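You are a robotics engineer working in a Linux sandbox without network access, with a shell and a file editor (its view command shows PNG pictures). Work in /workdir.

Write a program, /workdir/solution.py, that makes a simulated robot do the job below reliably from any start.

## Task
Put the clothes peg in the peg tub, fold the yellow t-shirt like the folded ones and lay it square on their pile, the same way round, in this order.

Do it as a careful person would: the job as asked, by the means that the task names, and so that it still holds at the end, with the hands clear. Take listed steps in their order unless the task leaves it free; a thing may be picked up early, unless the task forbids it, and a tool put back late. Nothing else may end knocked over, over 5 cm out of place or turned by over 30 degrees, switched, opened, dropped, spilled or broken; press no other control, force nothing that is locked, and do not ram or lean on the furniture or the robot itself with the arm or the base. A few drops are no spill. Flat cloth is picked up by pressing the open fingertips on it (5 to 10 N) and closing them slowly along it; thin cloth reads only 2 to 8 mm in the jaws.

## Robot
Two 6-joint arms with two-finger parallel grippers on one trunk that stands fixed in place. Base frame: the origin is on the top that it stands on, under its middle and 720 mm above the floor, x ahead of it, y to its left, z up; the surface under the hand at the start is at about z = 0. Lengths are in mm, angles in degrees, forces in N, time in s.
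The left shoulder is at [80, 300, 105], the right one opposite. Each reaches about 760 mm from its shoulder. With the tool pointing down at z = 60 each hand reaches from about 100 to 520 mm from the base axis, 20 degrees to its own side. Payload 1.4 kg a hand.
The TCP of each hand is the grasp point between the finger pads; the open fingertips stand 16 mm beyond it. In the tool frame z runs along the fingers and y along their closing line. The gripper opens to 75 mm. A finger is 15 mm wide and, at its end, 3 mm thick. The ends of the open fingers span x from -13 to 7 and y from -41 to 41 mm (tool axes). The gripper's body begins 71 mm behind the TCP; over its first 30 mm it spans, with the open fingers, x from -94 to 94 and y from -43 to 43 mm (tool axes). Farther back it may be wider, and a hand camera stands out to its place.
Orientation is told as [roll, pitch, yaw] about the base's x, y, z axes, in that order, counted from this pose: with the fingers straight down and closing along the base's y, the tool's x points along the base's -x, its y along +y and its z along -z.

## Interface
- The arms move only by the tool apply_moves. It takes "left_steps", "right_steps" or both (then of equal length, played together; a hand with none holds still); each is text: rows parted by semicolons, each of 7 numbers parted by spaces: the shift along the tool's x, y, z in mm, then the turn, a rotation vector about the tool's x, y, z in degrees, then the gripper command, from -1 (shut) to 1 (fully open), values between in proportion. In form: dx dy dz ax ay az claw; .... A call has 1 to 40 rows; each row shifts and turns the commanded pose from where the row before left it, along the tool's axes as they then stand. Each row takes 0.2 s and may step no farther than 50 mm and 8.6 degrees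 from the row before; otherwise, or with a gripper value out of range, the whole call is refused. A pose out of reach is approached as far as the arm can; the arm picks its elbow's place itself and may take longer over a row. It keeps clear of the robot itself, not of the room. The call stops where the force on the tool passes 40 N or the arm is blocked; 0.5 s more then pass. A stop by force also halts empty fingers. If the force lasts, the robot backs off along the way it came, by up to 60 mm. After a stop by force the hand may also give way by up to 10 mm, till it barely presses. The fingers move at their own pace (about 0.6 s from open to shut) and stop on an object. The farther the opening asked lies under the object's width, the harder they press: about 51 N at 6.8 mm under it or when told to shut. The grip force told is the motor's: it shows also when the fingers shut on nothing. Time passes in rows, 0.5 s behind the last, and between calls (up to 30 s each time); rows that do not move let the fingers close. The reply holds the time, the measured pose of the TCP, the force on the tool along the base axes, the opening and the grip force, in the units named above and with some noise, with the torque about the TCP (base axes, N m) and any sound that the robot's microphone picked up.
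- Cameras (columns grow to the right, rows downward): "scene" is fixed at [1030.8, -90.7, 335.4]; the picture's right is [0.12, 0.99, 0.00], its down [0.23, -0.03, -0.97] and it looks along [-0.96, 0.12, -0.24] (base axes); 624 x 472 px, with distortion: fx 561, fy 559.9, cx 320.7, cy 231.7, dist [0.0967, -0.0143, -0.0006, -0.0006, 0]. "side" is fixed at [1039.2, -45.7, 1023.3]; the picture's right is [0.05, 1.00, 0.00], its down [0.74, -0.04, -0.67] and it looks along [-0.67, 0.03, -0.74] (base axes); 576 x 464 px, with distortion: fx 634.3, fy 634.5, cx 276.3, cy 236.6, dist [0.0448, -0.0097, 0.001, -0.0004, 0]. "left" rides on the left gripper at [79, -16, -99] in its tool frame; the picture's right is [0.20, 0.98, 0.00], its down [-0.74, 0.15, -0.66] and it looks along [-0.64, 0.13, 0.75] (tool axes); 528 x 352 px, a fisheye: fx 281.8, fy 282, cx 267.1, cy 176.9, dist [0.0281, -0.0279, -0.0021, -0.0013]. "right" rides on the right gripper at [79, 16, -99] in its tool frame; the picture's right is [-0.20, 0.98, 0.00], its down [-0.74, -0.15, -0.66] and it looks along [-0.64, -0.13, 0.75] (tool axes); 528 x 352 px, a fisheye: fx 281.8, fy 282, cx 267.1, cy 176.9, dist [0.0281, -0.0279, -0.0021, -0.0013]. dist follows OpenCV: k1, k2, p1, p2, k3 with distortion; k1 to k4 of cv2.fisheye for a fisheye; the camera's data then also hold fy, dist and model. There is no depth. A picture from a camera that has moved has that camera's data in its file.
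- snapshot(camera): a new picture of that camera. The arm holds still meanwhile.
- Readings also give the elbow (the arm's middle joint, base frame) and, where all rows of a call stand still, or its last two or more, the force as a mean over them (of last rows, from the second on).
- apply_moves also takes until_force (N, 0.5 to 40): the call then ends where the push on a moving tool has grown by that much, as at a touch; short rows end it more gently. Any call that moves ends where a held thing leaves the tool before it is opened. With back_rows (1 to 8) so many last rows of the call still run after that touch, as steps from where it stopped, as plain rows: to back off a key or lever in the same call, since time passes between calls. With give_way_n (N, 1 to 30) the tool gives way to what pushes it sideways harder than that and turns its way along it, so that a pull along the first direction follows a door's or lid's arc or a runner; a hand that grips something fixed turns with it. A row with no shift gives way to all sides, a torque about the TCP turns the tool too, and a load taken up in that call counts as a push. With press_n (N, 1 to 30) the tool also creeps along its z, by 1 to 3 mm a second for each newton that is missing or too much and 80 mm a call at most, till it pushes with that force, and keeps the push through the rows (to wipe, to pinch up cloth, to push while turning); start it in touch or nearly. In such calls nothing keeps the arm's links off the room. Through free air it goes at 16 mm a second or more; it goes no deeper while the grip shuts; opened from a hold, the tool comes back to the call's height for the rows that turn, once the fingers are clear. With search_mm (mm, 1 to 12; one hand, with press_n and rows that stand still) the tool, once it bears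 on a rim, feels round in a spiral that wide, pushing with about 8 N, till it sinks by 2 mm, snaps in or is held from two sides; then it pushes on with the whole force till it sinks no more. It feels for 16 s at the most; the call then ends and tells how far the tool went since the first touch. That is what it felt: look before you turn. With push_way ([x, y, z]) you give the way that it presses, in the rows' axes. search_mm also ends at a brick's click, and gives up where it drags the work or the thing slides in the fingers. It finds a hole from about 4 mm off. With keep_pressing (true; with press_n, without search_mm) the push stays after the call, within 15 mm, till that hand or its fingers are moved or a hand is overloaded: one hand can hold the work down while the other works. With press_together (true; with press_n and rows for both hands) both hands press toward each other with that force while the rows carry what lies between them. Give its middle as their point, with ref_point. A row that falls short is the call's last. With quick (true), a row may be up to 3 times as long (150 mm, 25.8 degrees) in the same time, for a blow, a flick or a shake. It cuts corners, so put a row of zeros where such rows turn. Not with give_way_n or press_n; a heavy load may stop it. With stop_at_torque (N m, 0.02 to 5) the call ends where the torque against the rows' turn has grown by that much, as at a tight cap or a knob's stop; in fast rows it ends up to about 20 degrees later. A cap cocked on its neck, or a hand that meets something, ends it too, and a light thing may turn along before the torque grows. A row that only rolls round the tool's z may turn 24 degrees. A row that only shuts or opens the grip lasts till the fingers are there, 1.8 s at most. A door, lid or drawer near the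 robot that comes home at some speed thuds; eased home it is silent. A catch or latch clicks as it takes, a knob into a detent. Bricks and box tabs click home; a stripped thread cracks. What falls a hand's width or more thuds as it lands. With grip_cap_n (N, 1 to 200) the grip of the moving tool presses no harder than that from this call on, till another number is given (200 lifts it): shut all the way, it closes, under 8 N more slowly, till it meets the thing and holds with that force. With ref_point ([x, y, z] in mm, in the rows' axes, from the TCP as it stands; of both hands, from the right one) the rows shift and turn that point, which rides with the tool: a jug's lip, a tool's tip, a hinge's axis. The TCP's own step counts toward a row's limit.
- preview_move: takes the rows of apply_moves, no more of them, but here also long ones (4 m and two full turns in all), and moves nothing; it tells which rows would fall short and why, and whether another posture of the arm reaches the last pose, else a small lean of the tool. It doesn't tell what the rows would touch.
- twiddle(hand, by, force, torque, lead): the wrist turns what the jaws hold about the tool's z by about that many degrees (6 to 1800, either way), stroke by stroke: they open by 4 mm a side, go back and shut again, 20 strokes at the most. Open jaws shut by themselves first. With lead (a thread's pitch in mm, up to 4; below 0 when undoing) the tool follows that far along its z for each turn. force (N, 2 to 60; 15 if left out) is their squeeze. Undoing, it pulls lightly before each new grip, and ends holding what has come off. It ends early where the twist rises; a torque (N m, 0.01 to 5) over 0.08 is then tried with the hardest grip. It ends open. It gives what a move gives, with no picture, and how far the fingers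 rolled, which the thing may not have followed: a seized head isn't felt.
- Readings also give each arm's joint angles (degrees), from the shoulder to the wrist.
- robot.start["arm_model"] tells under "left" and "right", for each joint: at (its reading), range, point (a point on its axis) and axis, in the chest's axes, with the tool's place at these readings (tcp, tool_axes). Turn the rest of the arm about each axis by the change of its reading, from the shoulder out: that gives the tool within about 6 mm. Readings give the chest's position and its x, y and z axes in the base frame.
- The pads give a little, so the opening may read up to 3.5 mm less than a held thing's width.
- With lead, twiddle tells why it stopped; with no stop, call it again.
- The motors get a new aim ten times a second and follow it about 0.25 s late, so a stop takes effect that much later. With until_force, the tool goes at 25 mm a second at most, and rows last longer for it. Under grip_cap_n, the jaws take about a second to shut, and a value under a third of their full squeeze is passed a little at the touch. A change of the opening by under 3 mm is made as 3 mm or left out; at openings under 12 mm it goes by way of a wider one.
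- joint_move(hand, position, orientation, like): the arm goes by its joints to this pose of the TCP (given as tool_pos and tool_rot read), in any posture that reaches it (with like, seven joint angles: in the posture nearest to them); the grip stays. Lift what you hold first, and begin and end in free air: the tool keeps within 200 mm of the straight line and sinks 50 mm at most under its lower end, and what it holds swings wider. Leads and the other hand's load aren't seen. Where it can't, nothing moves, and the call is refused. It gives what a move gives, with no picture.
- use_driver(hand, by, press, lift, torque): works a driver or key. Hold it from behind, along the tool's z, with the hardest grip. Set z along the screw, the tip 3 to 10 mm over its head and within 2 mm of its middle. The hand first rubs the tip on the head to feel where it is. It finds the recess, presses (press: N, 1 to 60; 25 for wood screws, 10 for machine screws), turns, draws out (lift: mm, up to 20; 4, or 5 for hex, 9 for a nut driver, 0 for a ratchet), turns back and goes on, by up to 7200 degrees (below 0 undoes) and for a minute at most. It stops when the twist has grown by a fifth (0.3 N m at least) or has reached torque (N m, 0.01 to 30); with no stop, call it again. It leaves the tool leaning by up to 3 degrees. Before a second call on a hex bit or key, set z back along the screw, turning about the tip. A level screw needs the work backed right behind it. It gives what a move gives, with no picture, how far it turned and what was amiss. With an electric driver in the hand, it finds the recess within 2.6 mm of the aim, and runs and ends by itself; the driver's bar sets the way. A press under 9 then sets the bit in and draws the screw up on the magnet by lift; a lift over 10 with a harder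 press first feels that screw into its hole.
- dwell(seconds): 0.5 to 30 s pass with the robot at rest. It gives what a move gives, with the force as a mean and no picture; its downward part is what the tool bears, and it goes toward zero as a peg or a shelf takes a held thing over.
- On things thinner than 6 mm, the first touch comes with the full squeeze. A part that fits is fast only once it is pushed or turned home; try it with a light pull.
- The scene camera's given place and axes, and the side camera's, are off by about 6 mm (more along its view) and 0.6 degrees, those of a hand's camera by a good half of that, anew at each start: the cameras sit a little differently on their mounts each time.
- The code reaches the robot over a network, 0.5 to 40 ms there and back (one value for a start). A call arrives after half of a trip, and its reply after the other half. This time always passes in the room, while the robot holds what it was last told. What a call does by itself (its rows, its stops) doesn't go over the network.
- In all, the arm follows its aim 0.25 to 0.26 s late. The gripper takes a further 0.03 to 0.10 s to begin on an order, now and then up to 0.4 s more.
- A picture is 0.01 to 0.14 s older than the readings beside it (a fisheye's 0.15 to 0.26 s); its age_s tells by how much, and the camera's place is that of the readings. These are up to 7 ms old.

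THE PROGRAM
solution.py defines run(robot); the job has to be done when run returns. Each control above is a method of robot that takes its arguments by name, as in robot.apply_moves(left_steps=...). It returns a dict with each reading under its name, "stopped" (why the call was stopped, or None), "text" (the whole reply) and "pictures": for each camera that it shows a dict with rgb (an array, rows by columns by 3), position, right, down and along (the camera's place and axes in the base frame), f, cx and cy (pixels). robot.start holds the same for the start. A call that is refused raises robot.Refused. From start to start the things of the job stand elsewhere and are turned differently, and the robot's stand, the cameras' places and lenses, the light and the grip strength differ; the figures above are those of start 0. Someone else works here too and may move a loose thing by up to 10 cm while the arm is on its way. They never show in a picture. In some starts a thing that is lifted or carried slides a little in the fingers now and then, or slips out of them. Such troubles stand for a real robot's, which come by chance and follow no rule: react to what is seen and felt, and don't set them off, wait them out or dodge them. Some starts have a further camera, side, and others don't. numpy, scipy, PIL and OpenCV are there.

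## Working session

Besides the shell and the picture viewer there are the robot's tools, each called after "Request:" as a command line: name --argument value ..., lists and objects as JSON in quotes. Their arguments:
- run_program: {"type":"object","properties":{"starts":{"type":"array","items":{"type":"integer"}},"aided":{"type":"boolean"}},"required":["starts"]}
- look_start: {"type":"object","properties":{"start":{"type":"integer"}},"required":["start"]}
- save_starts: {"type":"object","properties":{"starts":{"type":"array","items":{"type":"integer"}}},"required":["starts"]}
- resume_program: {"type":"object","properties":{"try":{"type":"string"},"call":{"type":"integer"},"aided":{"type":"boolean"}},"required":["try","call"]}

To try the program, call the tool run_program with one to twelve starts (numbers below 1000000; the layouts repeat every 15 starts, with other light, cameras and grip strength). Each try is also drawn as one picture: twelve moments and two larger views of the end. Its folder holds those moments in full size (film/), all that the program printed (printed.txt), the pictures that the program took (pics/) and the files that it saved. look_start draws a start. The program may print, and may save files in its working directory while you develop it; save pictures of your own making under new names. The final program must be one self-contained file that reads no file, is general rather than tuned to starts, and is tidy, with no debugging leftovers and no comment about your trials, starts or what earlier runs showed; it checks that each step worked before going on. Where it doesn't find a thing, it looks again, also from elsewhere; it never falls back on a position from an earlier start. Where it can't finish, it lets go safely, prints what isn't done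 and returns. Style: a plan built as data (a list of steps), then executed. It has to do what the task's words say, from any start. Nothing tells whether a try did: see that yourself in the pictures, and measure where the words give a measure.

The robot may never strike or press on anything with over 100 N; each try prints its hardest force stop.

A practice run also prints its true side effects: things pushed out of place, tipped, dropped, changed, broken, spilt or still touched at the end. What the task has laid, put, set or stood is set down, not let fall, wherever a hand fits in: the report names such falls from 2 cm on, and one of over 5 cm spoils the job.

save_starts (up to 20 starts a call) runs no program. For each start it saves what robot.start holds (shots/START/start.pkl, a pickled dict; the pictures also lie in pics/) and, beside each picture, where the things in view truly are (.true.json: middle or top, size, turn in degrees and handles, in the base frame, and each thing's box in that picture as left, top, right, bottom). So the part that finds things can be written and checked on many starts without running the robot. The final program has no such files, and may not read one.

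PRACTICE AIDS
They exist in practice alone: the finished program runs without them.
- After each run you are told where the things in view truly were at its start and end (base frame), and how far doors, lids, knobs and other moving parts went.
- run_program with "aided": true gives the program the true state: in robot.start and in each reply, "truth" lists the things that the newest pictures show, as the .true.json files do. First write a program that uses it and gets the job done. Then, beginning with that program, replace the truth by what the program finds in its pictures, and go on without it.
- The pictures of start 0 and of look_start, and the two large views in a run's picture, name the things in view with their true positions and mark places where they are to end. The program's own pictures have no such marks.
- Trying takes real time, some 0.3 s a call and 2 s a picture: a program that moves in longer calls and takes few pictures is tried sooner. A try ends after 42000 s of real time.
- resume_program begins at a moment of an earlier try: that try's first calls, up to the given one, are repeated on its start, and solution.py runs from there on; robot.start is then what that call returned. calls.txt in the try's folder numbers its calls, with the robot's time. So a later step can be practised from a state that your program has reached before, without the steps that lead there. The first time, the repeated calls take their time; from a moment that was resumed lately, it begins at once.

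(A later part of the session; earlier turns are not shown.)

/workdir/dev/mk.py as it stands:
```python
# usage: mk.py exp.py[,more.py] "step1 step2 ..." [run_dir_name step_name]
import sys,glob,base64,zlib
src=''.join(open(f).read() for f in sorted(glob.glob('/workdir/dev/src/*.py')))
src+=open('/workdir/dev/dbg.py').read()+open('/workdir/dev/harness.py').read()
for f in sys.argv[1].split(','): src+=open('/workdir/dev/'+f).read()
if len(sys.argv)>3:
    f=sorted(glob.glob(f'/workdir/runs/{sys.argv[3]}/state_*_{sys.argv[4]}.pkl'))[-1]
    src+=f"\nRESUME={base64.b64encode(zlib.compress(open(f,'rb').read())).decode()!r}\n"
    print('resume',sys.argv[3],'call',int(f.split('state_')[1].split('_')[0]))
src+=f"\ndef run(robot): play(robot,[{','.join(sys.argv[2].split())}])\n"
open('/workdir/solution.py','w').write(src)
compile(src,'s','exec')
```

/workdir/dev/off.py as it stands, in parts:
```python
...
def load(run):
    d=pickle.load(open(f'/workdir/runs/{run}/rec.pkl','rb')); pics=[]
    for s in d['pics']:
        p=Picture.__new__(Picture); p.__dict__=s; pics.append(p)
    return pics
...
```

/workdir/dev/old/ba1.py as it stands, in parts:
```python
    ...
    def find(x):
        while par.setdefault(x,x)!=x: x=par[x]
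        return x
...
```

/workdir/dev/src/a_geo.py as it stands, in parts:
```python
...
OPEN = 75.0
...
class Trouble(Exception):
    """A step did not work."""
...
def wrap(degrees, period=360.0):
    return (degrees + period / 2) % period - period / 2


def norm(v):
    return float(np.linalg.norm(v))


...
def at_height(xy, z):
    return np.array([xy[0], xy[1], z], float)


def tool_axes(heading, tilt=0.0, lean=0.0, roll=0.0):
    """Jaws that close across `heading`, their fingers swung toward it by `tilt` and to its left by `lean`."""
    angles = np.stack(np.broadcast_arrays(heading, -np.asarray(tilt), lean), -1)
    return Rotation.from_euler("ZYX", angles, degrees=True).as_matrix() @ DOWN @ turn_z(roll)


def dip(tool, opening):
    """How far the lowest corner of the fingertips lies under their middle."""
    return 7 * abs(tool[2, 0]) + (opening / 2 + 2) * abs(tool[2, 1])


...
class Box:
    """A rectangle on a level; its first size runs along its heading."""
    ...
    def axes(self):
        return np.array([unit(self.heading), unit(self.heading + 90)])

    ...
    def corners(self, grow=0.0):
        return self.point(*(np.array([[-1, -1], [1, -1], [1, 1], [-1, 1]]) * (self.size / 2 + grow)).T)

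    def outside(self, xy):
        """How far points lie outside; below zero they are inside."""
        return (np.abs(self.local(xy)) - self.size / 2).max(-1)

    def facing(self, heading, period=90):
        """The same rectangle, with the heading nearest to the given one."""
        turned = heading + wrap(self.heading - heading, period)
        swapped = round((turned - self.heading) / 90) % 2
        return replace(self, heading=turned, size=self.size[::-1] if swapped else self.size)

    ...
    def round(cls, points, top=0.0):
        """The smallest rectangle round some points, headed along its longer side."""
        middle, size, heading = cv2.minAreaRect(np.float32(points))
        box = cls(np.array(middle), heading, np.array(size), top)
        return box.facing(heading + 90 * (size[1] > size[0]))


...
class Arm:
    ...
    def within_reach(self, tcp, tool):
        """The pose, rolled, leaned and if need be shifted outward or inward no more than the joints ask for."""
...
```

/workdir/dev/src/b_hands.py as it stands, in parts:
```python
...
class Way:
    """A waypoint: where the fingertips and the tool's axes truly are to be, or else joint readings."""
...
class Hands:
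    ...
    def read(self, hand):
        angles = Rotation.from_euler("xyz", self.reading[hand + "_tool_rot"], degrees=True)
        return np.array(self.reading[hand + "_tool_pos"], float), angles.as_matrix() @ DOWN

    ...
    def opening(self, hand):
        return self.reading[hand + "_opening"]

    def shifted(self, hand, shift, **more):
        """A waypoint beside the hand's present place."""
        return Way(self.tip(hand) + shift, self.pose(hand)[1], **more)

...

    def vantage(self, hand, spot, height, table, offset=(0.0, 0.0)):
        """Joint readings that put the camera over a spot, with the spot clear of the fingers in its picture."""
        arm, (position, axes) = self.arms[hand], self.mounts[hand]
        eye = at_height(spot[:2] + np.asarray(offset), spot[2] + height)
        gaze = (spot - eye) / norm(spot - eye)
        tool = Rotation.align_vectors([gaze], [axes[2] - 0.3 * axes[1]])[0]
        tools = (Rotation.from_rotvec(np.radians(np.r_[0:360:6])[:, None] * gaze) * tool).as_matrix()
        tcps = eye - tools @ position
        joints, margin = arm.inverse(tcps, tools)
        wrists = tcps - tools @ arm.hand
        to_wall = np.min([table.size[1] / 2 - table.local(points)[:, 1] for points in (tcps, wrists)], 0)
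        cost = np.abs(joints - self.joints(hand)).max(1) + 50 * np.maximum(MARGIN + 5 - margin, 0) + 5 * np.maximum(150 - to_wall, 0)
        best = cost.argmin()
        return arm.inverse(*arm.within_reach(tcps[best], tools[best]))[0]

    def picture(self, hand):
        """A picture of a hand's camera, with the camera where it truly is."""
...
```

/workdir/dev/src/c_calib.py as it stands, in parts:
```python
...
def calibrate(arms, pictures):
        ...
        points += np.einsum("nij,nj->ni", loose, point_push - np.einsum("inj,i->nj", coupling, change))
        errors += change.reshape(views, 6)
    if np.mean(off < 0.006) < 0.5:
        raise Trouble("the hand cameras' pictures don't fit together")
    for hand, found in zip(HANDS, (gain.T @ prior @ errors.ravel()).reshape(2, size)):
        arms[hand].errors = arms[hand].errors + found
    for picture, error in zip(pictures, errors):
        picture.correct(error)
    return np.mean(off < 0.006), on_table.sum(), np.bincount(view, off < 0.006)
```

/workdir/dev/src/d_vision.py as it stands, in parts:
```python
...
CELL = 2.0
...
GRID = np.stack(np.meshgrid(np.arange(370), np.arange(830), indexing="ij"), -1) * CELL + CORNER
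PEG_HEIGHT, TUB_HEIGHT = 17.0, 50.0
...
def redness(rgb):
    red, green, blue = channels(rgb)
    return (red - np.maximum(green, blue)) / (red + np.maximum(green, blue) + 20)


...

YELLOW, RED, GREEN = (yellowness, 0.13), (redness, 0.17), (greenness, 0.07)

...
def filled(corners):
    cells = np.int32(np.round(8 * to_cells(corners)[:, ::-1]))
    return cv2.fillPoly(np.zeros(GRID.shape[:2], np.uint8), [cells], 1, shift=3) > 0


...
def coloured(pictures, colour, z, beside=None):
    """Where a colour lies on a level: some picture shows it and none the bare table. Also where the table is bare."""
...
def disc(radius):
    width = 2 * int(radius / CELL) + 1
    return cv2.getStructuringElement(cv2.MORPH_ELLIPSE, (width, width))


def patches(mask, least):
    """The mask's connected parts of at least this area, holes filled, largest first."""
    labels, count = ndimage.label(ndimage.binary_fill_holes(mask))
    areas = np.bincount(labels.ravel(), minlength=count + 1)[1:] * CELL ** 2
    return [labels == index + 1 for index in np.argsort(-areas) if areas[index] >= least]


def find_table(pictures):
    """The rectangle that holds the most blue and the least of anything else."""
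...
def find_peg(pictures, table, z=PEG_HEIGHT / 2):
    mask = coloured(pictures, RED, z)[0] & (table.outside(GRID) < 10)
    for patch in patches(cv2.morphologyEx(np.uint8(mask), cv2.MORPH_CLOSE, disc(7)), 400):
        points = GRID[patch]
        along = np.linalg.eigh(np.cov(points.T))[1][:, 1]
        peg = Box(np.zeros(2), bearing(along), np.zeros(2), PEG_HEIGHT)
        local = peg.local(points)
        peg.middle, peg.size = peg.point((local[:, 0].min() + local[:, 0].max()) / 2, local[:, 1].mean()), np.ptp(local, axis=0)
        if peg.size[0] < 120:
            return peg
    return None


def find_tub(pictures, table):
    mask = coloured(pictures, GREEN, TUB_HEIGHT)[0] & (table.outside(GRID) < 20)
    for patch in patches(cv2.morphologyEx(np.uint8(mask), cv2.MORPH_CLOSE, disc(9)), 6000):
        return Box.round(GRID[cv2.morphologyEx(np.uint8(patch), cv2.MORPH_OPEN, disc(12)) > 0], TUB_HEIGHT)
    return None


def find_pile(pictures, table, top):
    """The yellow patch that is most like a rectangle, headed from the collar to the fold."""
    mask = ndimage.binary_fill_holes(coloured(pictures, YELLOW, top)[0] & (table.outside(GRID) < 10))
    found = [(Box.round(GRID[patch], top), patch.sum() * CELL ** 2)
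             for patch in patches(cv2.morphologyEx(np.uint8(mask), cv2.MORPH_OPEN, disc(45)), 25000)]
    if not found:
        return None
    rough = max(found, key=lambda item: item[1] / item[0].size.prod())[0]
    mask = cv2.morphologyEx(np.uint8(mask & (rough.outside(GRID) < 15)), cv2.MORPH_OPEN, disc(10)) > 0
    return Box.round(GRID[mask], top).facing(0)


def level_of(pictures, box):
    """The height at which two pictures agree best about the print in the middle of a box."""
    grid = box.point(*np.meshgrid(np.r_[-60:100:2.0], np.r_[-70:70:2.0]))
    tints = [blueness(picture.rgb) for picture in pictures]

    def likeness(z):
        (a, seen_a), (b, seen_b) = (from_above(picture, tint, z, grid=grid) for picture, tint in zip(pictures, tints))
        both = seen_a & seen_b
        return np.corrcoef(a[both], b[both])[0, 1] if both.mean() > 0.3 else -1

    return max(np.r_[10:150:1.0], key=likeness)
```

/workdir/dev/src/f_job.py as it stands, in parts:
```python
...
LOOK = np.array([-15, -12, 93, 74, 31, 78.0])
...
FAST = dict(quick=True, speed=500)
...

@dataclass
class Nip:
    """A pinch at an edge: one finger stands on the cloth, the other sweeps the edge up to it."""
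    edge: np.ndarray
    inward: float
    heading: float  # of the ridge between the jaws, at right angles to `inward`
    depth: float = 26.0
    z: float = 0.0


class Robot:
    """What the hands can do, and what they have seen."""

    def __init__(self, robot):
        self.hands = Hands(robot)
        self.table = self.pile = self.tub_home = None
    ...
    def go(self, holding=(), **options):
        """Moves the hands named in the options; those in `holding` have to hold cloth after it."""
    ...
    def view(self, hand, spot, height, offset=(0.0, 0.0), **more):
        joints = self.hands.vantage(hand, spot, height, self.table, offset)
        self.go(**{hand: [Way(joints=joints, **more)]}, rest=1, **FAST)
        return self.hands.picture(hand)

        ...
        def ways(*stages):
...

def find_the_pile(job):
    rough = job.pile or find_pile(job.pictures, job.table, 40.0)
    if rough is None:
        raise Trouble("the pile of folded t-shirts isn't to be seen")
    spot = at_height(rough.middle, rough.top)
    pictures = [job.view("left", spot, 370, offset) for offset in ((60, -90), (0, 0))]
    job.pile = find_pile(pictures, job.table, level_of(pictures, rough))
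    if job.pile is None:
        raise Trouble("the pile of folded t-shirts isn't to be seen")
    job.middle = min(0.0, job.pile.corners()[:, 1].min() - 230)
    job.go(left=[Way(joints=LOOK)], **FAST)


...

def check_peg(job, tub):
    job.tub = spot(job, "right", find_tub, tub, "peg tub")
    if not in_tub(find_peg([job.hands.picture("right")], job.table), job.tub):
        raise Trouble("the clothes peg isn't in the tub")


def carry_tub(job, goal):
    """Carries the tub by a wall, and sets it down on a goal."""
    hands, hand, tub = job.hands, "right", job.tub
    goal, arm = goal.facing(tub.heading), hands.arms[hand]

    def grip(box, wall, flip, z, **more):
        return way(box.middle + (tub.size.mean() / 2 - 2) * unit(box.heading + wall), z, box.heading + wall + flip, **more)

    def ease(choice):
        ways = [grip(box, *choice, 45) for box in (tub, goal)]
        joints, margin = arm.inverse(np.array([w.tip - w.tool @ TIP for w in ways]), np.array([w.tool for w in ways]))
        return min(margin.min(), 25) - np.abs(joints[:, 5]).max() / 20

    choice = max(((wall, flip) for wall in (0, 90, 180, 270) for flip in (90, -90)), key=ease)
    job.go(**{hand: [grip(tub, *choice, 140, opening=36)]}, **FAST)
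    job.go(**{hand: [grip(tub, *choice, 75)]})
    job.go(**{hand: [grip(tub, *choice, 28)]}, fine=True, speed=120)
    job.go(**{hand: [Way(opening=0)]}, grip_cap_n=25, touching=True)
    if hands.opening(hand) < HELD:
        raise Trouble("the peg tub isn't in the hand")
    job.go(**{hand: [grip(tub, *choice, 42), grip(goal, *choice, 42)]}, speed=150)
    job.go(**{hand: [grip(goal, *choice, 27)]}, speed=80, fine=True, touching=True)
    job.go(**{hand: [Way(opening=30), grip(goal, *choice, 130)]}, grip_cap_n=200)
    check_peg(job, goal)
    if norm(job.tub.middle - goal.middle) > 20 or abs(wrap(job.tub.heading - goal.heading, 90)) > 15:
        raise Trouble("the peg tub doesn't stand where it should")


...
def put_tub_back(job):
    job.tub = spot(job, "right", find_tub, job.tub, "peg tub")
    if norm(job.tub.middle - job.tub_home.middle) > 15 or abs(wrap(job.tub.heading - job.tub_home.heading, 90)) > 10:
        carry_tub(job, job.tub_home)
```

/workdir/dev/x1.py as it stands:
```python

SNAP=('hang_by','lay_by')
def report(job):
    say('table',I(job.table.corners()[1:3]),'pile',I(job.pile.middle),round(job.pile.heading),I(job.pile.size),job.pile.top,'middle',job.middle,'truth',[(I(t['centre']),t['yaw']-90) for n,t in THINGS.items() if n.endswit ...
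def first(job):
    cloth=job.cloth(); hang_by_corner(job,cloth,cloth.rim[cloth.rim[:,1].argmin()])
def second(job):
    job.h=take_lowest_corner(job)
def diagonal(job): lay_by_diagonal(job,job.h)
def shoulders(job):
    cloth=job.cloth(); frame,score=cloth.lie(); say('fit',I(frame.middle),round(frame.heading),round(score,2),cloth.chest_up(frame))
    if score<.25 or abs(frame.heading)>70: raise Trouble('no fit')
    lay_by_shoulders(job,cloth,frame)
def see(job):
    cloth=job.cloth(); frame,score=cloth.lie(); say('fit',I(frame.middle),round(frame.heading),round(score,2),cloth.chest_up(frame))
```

View /workdir/view/a.png

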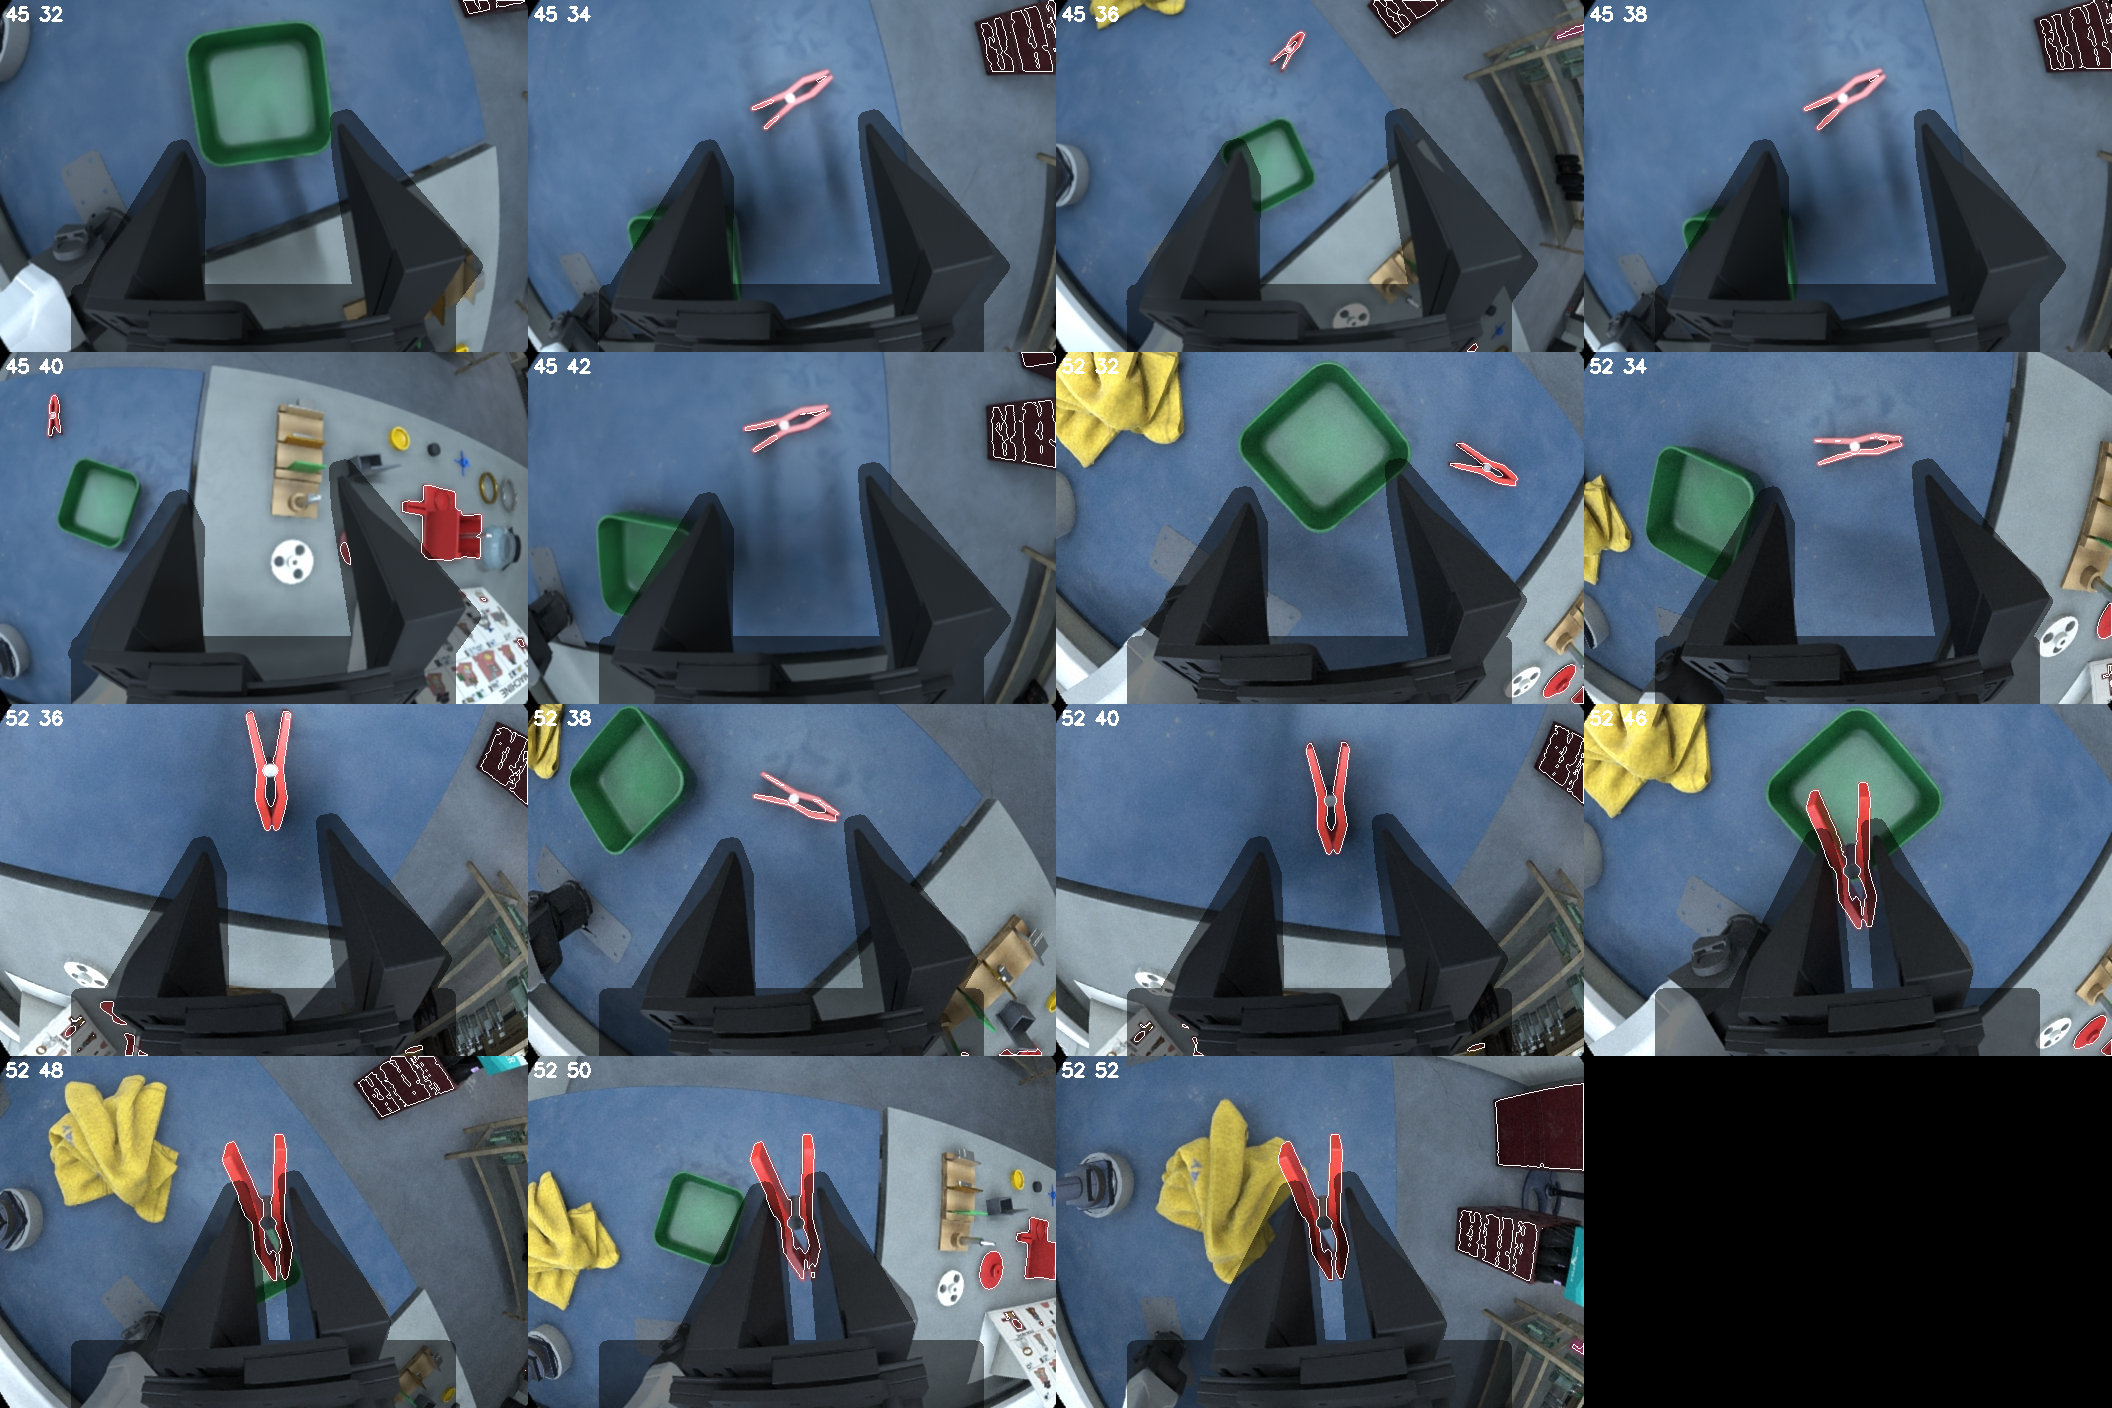

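```bash
cd /workdir; cut -c1-200 runs/036_start52/log.txt | sed -n 11,30p; cat > dev/t1.py <<'EOF'
exec(open('/workdir/dev/off.py').read())
p=load('036_start55'); T=find_table(p[:16]); ims=[]
sh,bare=coloured(p[:16],YELLOW,40.)
im=np.zeros((*sh.shape,3),np.uint8); im[sh]=(0,255,255); im[bare]=(200,80,0)
ims=[cv2.resize(im,(1584,706))]
L=[p[i].rgb[...,::-1] for i in (10,6,14)]
cv2.imwrite('/workdir/view/a.png',np.vstack(ims+[np.hstack(L)]))
EOF
python3 dev/t1.py
```

```text
== find_the_pile
[26 35s 26+8.3] view  |l [301,291,281] h119 t30 lv-27 F[-2,2,-1] op75.0 T [[264,-13,6],[231,-56,2],[201,6,1],[188,-173,7],[161,-61,2]]
[28 37s 27+1.2] view  |l [262,341,270] h153 t41 lv-20 F[2,0,0] op75.0 T [[264,-13,6],[231,-56,2],[201,6,1],[188,-173,7],[161,-61,2]]
[30 38s 28+1.5] find_the_pile  |l [340,189,331] h94 t62 lv-38 F[-3,-6,-6] op75.0
== report
table [[493,-607],[482,584]] pile [282,334] -27 [224,210] 60.0 middle -39.59996984479227 truth [('[285,341,52]', -25.0)]
== put_peg_in_tub
[31 40s 30+2.0] view  |r [247,-333,138] h-136 t23 lv2 F[1,0,2] op75.0 T [[264,-13,6],[231,-56,2],[201,6,1],[188,-173,7],[161,-61,2]]
[33 42s 32+1.9] view  |r [324,-467,133] h-160 t23 lv2 F[0,1,0] op75.0 T [[264,-13,6],[231,-56,2],[201,6,1],[188,-173,7],[161,-61,2]]
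[35 44s 34+1.8] put_peg_in_tub  |r [352,-484,67]e[1,0,2] h-63 t0 lv0 F[2,-2,0] op60.1
[37 45s 36+1.5] view  |r [332,-482,132] h-130 t24 lv1 F[1,-1,0] op60.1 T [[264,-13,6],[231,-56,2],[201,6,1],[188,-173,7],[161,-61,2]]
[39 47s 37+1.7] put_peg_in_tub  |r [343,-465,68]e[1,-1,3] h-64 t0 lv0 F[-2,2,-1] op60.1
[41 48s 38+0.8] put_peg_in_tub  |r [343,-464,38]e[1,-1,3] h-64 t0 lv0 F[1,0,2] op60.1
[42 48s 39+1.0] put_peg_in_tub  |r [342,-463,3]e[0,0,0] h-64 t0 lv0 F[0,-1,1] op60.1
[43 50s 42+3.1] put_peg_in_tub  |r [342,-463,1] h-64 t0 lv-0 F[0,-1,0] op23.4
[44 51s 43+1.2] put_peg_in_tub  |r [341,-463,107]e[-1,0,-4] h-64 t1 lv-1 F[0,1,-4] op23.4
[45 52s 45+1.3] view  |r [245,-333,133] h-136 t23 lv2 F[0,0,1] op23.4 T [[264,-13,6],[231,-56,2],[201,6,1],[188,-173,7],[161,-61,2]]
[47 54s 46+1.5] view  |r [287,-224,302] h-119 t37 lv19 F[2,2,2] op23.4 T [[264,-13,6],[231,-56,2],[201,6,1],[188,-173,7],[161,-61,2]]
[49 55s 48+1.3] view  |r [279,-403,303] h-166 t39 lv18 F[2,1,0] op23.4 T [[264,-13,6],[231,-56,2],[201,6,1],[188,-173,7],[161,-61,2]]
[51 57s 49+1.6] view  |r [303,-29,299] h-81 t31 lv16 F[-1,0,-2] op23.4 T [[264,-13,6],[231,-56,2],[201,6,1],[188,-173,7],[161,-61,2]]
```

View /workdir/view/a.png

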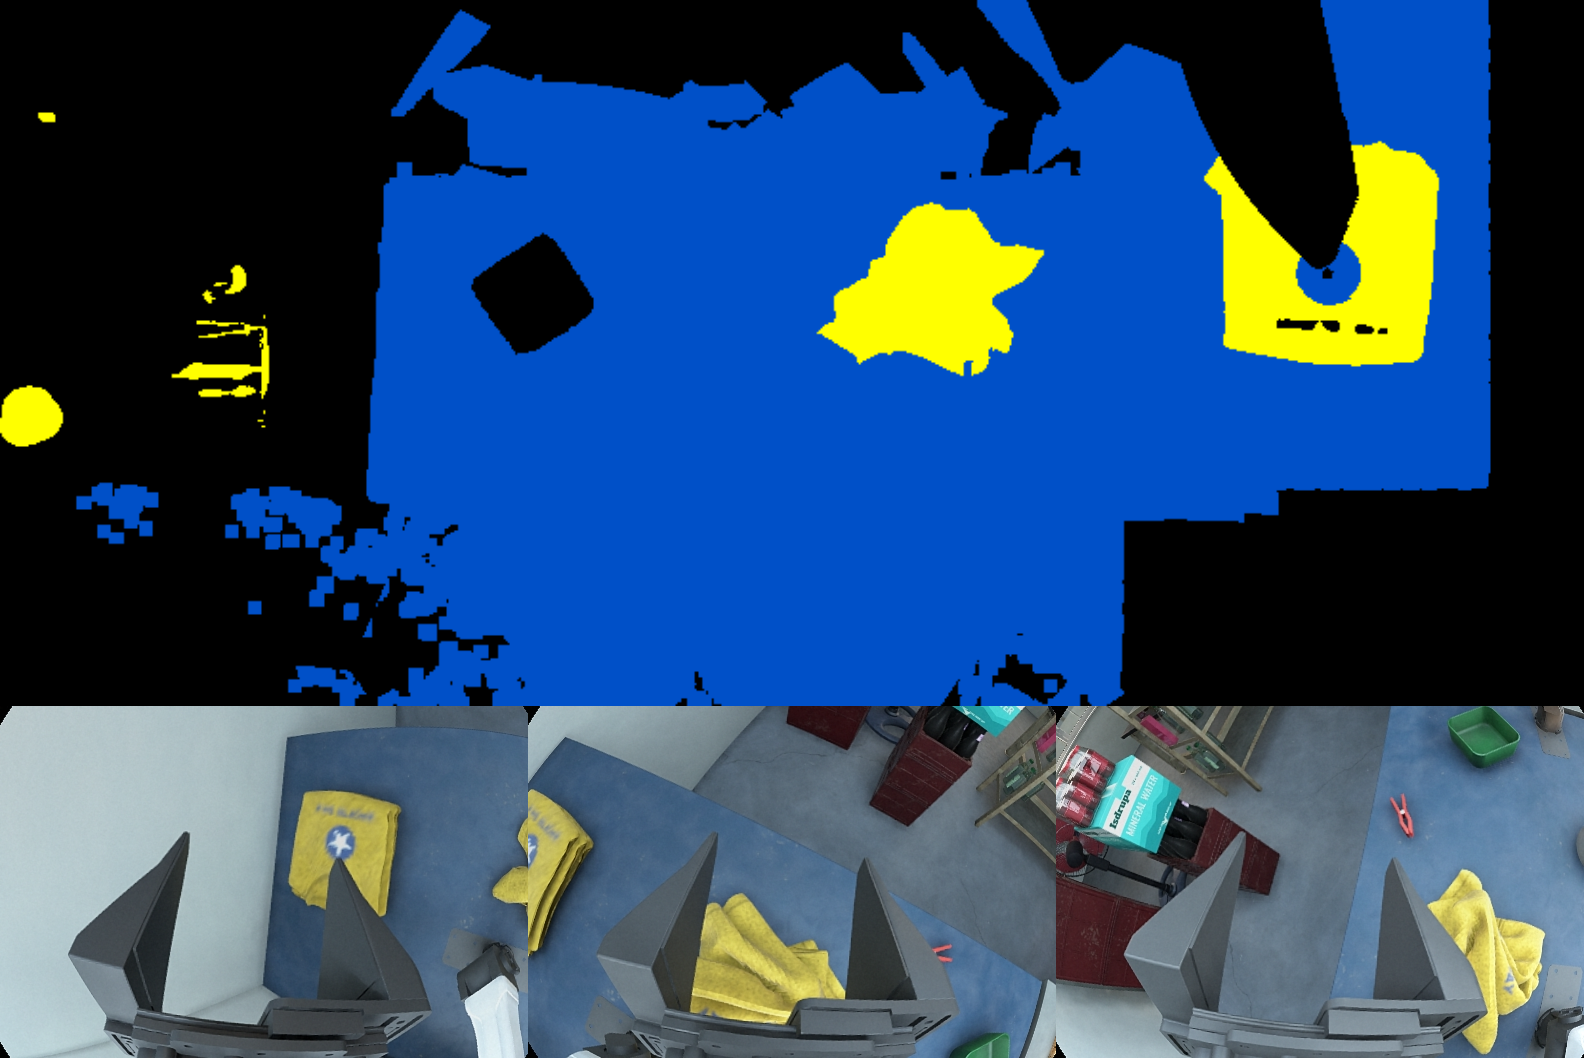

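```bash
cd /workdir; python3 - <<'EOF'
import re
def sub(f,a,b,n=1):
    s=open(f).read(); assert a in s,(f,a); open(f,'w').write(s.replace(a,b,n))
V='dev/src/d_vision.py'; J='dev/src/f_job.py'; B='dev/src/b_hands.py'
sub(V,'''    return (red - np.maximum(green, blue)) / (red + np.maximum(green, blue) + 20)
''','''    return (red - green - np.maximum(green - blue, 0)) / (red + green + 20)
''')
sub(V,'(redness, 0.17)','(redness, 0.04)')
s=open(V).read()
a=s.index('def find_pile'); b=s.index('def level_of')
s=s[:a]+'''def find_piles(pictures, table, top):
    """Rectangles round the large yellow patches, headed away from the robot, with how well they are filled."""
    mask = ndimage.binary_fill_holes(coloured(pictures, YELLOW, top)[0] & (table.outside(GRID) < 10))
    found = []
    for patch in patches(cv2.morphologyEx(np.uint8(mask), cv2.MORPH_OPEN, disc(32)), 10000):
        near = mask & (Box.round(GRID[patch]).outside(GRID) < 15)
        points = GRID[cv2.morphologyEx(np.uint8(near), cv2.MORPH_OPEN, disc(10)) > 0]
        box = Box.round(points, top).facing(0)
        found.append((box, len(points) * CELL ** 2 / box.size.prod()))
    return sorted(found, key=lambda item: -item[1])


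def lies_in(picture, box, colour, z):
    """Whether a picture shows a colour in a box, and next to none of it round about."""
    off = box.outside(GRID[coloured([picture], colour, z)[0]])
    return (off < 9).sum() * CELL ** 2 > 300 and (off < 9).sum() > 0.93 * (off < 60).sum()


'''+s[b:]
open(V,'w').write(s)
sub(B,'def vantage(self, hand, spot, height, table, offset=(0.0, 0.0)):','def vantage(self, hand, spot, height, table, offset=(0.0, 0.0)):')
sub(B,'''        tool = Rotation.align_vectors([gaze], [axes[2] - 0.3 * axes[1]])[0]''','''        aim = [0, -0.3, 1] if self.opening(hand) > 50 else [-0.55, -0.25, 1]
        tool = Rotation.align_vectors([gaze], [aim @ axes])[0]''')
s=open(J).read()
a=s.index('def find_the_pile'); b=s.index('def check_peg')
s=s[:a]+'''def look_at_pile(job, rough):
    """The top of the pile, if a closer look shows a rectangle there."""
    spot = at_height(rough.middle, rough.top)
    pictures = [job.view("left", spot, 370, offset) for offset in ((60, -90), (0, 0))]
    for pile, fill in find_piles(pictures, job.table, level_of(pictures, rough)):
        if fill > 0.85 and norm(pile.middle - rough.middle) < 130:
            return pile
    return None


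def find_the_pile(job):
    for rough, _ in find_piles(job.pictures, job.table, 40.0):
        job.pile = look_at_pile(job, rough)
        if job.pile:
            job.middle = min(0.0, job.pile.corners()[:, 1].min() - 230)
            job.go(left=[Way(joints=LOOK)], **FAST)
            return
    raise Trouble("the pile of folded t-shirts isn't to be seen")


def spot(job, kind, rough):
    """Looks at a thing from above, first where it is thought to be, then over the rest of the table."""
    spots = [] if rough is None else [(rough.middle, 280)]
    for xy, height in spots + [((300, y), 450) for y in (-200, -400, 0)]:
        found = kind.find([job.view("right", at_height(xy, 0), height)], job.table)
        if found and norm(found.middle - xy) > 45:
            found = kind.find([job.view("right", at_height(found.middle, 0), 280)], job.table)
        if found:
            return found
    raise Trouble(f"the {kind.name} isn't to be seen")


def hover(job, kind, thing, ways):
    """Brings the right hand over a thing, and follows it if it has been moved meanwhile; gives its place."""
    for _ in range(4):
        job.go(right=ways(thing), rest=1, **FAST)
        if lies_in(job.hands.picture("right"), thing, kind.colour, kind.level):
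            return thing
        thing = spot(job, kind, thing)
    raise Trouble(f"the {kind.name} isn't where it was seen")


def handy(job, hand, xy, heading, period):
    """The heading, of those that are as good, that suits the wrist best."""
    azimuth = job.hands.arms[hand].azimuth(xy)
    return azimuth + wrap(heading - azimuth, period)


def in_tub(peg, tub):
    return peg is not None and tub.outside(peg.middle) < -15


def put_peg_in_tub(job):
    hands = job.hands

    def over(box, period, z, opening=None):
        tool = tool_axes(handy(job, "right", box.middle, box.heading, period))
        tool = hands.arms["right"].within_reach(at_height(box.middle, 60), tool)[1]
        return Way(at_height(box.middle, z + dip(tool, 45)), tool, opening)

    job.go(right=[Way(opening=OPEN)], grip_cap_n=200)
    tub = spot(job, TUB, find_tub(job.pictures, job.table))
    peg = spot(job, PEG, find_peg(job.pictures, job.table))
    if not in_tub(peg, tub):
        peg = hover(job, PEG, peg, lambda peg: [over(peg, 180, z, 60) for z in (130, 65)])
        job.go(right=[over(peg, 180, 35)])
        job.go(right=[over(peg, 180, 3)], fine=True, speed=120)
        job.go(right=[Way(opening=0)], grip_cap_n=15, touching=True)
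        job.go(right=[hands.shifted("right", [0, 0, 110])])
        tub = hover(job, TUB, spot(job, TUB, tub), lambda tub: [over(tub, 90, 120)])
        if hands.opening("right") < 4:
            raise Trouble("the clothes peg isn't in the hand")
        job.go(right=[over(tub, 90, 75)])
        job.go(right=[over(tub, 90, 8)], fine=True, speed=120)
        job.go(right=[Way(opening=42), over(tub, 90, 110), Way(opening=OPEN)], grip_cap_n=200)
    check_peg(job, tub)


'''+s[b:]
s=s.replace('job.tub = spot(job, "right", find_tub, tub, "peg tub")','job.tub = spot(job, TUB, tub)').replace('job.tub = spot(job, "right", find_tub, job.tub, "peg tub")','job.tub = spot(job, TUB, job.tub)')
s=s.replace('''    hands, hand, tub = job.hands, "right", job.tub
    goal, arm = goal.facing(tub.heading), hands.arms[hand]
''','''    hands, hand, tub = job.hands, "right", job.tub
    goal, arm = goal.facing(tub.heading), hands.arms[hand]
''')
s=s.replace('''    job.go(**{hand: [grip(tub, *choice, 140, opening=36)]}, **FAST)
''','''    tub = hover(job, TUB, tub, lambda found: [grip(found.facing(tub.heading), *choice, 125, opening=36)]).facing(tub.heading)
''')
s=s.replace('grip(goal, *choice, 130)]}, grip_cap_n=200)','grip(goal, *choice, 130), Way(opening=OPEN)]}, grip_cap_n=200)')
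s=s.replace('''@dataclass
class Nip:''','''@dataclass
class Kind:
    """How a loose thing is told in the pictures."""
    name: str
    find: object
    colour: tuple
    level: float


PEG = Kind("clothes peg", find_peg, RED, PEG_HEIGHT / 2)
TUB = Kind("peg tub", find_tub, GREEN, TUB_HEIGHT)


@dataclass
class Nip:''')
open(J,'w').write(s)
sub('dev/src/c_calib.py','''    return np.mean(off < 0.006), on_table.sum(), np.bincount(view, off < 0.006)
''','')
EOF
cat > dev/t1.py <<'EOF'
exec(open('/workdir/dev/off.py').read())
I=lambda v:np.round(v).astype(int).tolist()
for run in ['036_start45','036_start51','036_start52','036_start55']:
    p=load(run); T=find_table(p[:16]); tr=p[-1].truth
    print(run,[(I(b.middle),round(f,2)) for b,f in find_piles(p[:16],T,40.)],{k:I(v['centre']) for k,v in tr.items() if 'peg' in k})
    if len(p)>17: print('  close',[(I(b.middle),I(b.size),round(f,2)) for b,f in find_piles(p[16:18],T,60.)])
    for q in [p[:16]]+[[x] for x in p[18:27]]:
        g=find_peg(q,T); t=find_tub(q,T); print('  ',q[-1].call,g and (I(g.middle),round(g.heading%180),I(g.size)),t and (I(t.middle),round(t.heading%90),I(t.size)))
EOF
python3 dev/t1.py
```

```text
036_start45 [([224, 578], np.float64(0.75)), ([308, 229], np.float64(0.73))] {'clothes peg': [438, -93, 9], 'peg tub': [285, -222, 25]}
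  close [([225, 581], [224, 201], np.float64(0.9)), ([315, 277], [163, 168], np.float64(0.7))]
   25 ([437, -90], 17, [79, 28]) ([285, -219], 76, [110, 107])
   32 None ([281, -219], 77, [109, 109])
   34 ([436, -86], 18, [82, 28]) None
   36 ([434, -91], 18, [87, 29]) None
   38 ([435, -86], 18, [81, 28]) None
   40 ([430, -107], 18, [86, 34]) ([279, -234], 76, [112, 108])
   42 ([433, -83], 18, [81, 28]) ([264, -191], 47, [125, 67])
   44 ([438, -86], 17, [86, 32]) None
   46 ([436, -87], 18, [82, 28]) None
   48 ([433, -83], 19, [88, 30]) None
036_start51 [([319, 525], np.float64(0.91)), ([303, 226], np.float64(0.74))] {'clothes peg': [397, -127, 9], 'peg tub': [140, -86, 25]}
  close [([319, 523], [223, 205], np.float64(0.88)), ([308, 250], [165, 198], np.float64(0.69))]
   25 ([396, -130], 174, [82, 26]) ([144, -88], 65, [106, 100])
   32 ([541, -67], 90, [82, 20]) ([137, -86], 65, [111, 110])
   34 ([397, -130], 176, [83, 26]) ([158, -94], 63, [119, 111])
   36 ([393, -130], 177, [86, 29]) ([138, -90], 63, [114, 111])
   38 ([386, -146], 176, [82, 35]) ([136, -109], 63, [117, 109])
   40 ([393, -123], 177, [82, 26]) ([156, -93], 66, [115, 109])
   42 ([397, -133], 175, [88, 32]) ([128, -80], 64, [113, 82])
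   44 ([395, -129], 177, [83, 26]) ([165, -98], 64, [110, 104])
036_start52 [([284, 339], np.float64(0.91)), ([216, -30], np.float64(0.72))] {'clothes peg': [299, -34, 305], 'peg tub': [266, -316, 25]}
  close [([282, 333], [224, 213], np.float64(0.86))]
   25 ([347, -463], 108, [85, 28]) ([264, -316], 75, [111, 109])
   32 ([347, -465], 107, [89, 29]) ([265, -317], 74, [111, 111])
   34 ([347, -465], 107, [84, 28]) ([270, -319], 74, [118, 109])
   36 ([349, -464], 108, [85, 27]) None
   38 ([347, -462], 107, [83, 28]) ([268, -319], 75, [119, 117])
   40 ([349, -465], 107, [88, 28]) None
   46 None None
   48 None None
   50 None None
   52 None None
036_start55 [([219, 210], np.float64(0.7)), ([188, 634], np.float64(0.62))] {'clothes peg': [374, -14, 9], 'peg tub': [228, -201, 25]}
   25 ([374, -16], 114, [84, 27]) ([229, -201], 34, [110, 104])
```

```bash
cd /workdir; python3 - <<'EOF'
def sub(f,a,b,n=1):
    s=open(f).read(); assert a in s,(f,a); open(f,'w').write(s.replace(a,b,n))
V='dev/src/d_vision.py'; J='dev/src/f_job.py'
sub(V,'''    mask = coloured(pictures, RED, z)[0] & (table.outside(GRID) < 10)
''','''    mask = coloured(pictures, RED, z)[0]
''')
sub(V,'''        if peg.size[0] < 120:
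''','''        if 50 < peg.size[0] < 120 and peg.size[1] < 50 and table.outside(peg.middle) < -10:
''')
sub(V,'''        return Box.round(GRID[cv2.morphologyEx(np.uint8(patch), cv2.MORPH_OPEN, disc(12)) > 0], TUB_HEIGHT)
''','''        points = GRID[cv2.morphologyEx(np.uint8(patch), cv2.MORPH_OPEN, disc(12)) > 0]
        if len(points) and np.ptp(Box.round(points).size) < 20:
            return Box.round(points, TUB_HEIGHT)
''')
sub(J,'fill > 0.85','fill > 0.8')
EOF
python3 dev/t1.py | grep -v None.None | head -30; python3 dev/mk.py x1.py "look_round find_the_pile report put_peg_in_tub make_room first second diagonal shoulders see"
```

```text
036_start45 [([224, 578], np.float64(0.75)), ([308, 229], np.float64(0.73))] {'clothes peg': [438, -93, 9], 'peg tub': [285, -222, 25]}
  close [([225, 581], [224, 201], np.float64(0.9)), ([315, 277], [163, 168], np.float64(0.7))]
   25 ([437, -90], 17, [79, 28]) ([285, -219], 76, [110, 107])
   32 None ([281, -219], 77, [109, 109])
   34 ([436, -86], 18, [82, 28]) None
   36 ([434, -91], 18, [87, 29]) None
   38 ([435, -86], 18, [81, 28]) None
   40 ([430, -107], 18, [86, 34]) ([279, -234], 76, [112, 108])
   42 ([433, -83], 18, [81, 28]) None
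   44 ([438, -86], 17, [86, 32]) None
   46 ([436, -87], 18, [82, 28]) None
   48 ([433, -83], 19, [88, 30]) None
036_start51 [([319, 525], np.float64(0.91)), ([303, 226], np.float64(0.74))] {'clothes peg': [397, -127, 9], 'peg tub': [140, -86, 25]}
  close [([319, 523], [223, 205], np.float64(0.88)), ([308, 250], [165, 198], np.float64(0.69))]
   25 ([396, -130], 174, [82, 26]) ([144, -88], 65, [106, 100])
   32 ([409, -121], 178, [78, 13]) ([137, -86], 65, [111, 110])
   34 ([397, -130], 176, [83, 26]) ([158, -94], 63, [119, 111])
   36 ([393, -130], 177, [86, 29]) ([138, -90], 63, [114, 111])
   38 ([386, -146], 176, [82, 35]) ([136, -109], 63, [117, 109])
   40 ([393, -123], 177, [82, 26]) ([156, -93], 66, [115, 109])
   42 ([397, -133], 175, [88, 32]) None
   44 ([395, -129], 177, [83, 26]) ([165, -98], 64, [110, 104])
036_start52 [([284, 339], np.float64(0.91)), ([216, -30], np.float64(0.72))] {'clothes peg': [299, -34, 305], 'peg tub': [266, -316, 25]}
  close [([282, 333], [224, 213], np.float64(0.86))]
   25 ([347, -463], 108, [85, 28]) ([264, -316], 75, [111, 109])
   32 ([347, -465], 107, [89, 29]) ([265, -317], 74, [111, 111])
   34 ([347, -465], 107, [84, 28]) ([270, -319], 74, [118, 109])
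   36 ([349, -464], 108, [85, 27]) None
   38 ([347, -462], 107, [83, 28]) ([268, -319], 75, [119, 117])
   40 ([349, -465], 107, [88, 28]) None
```

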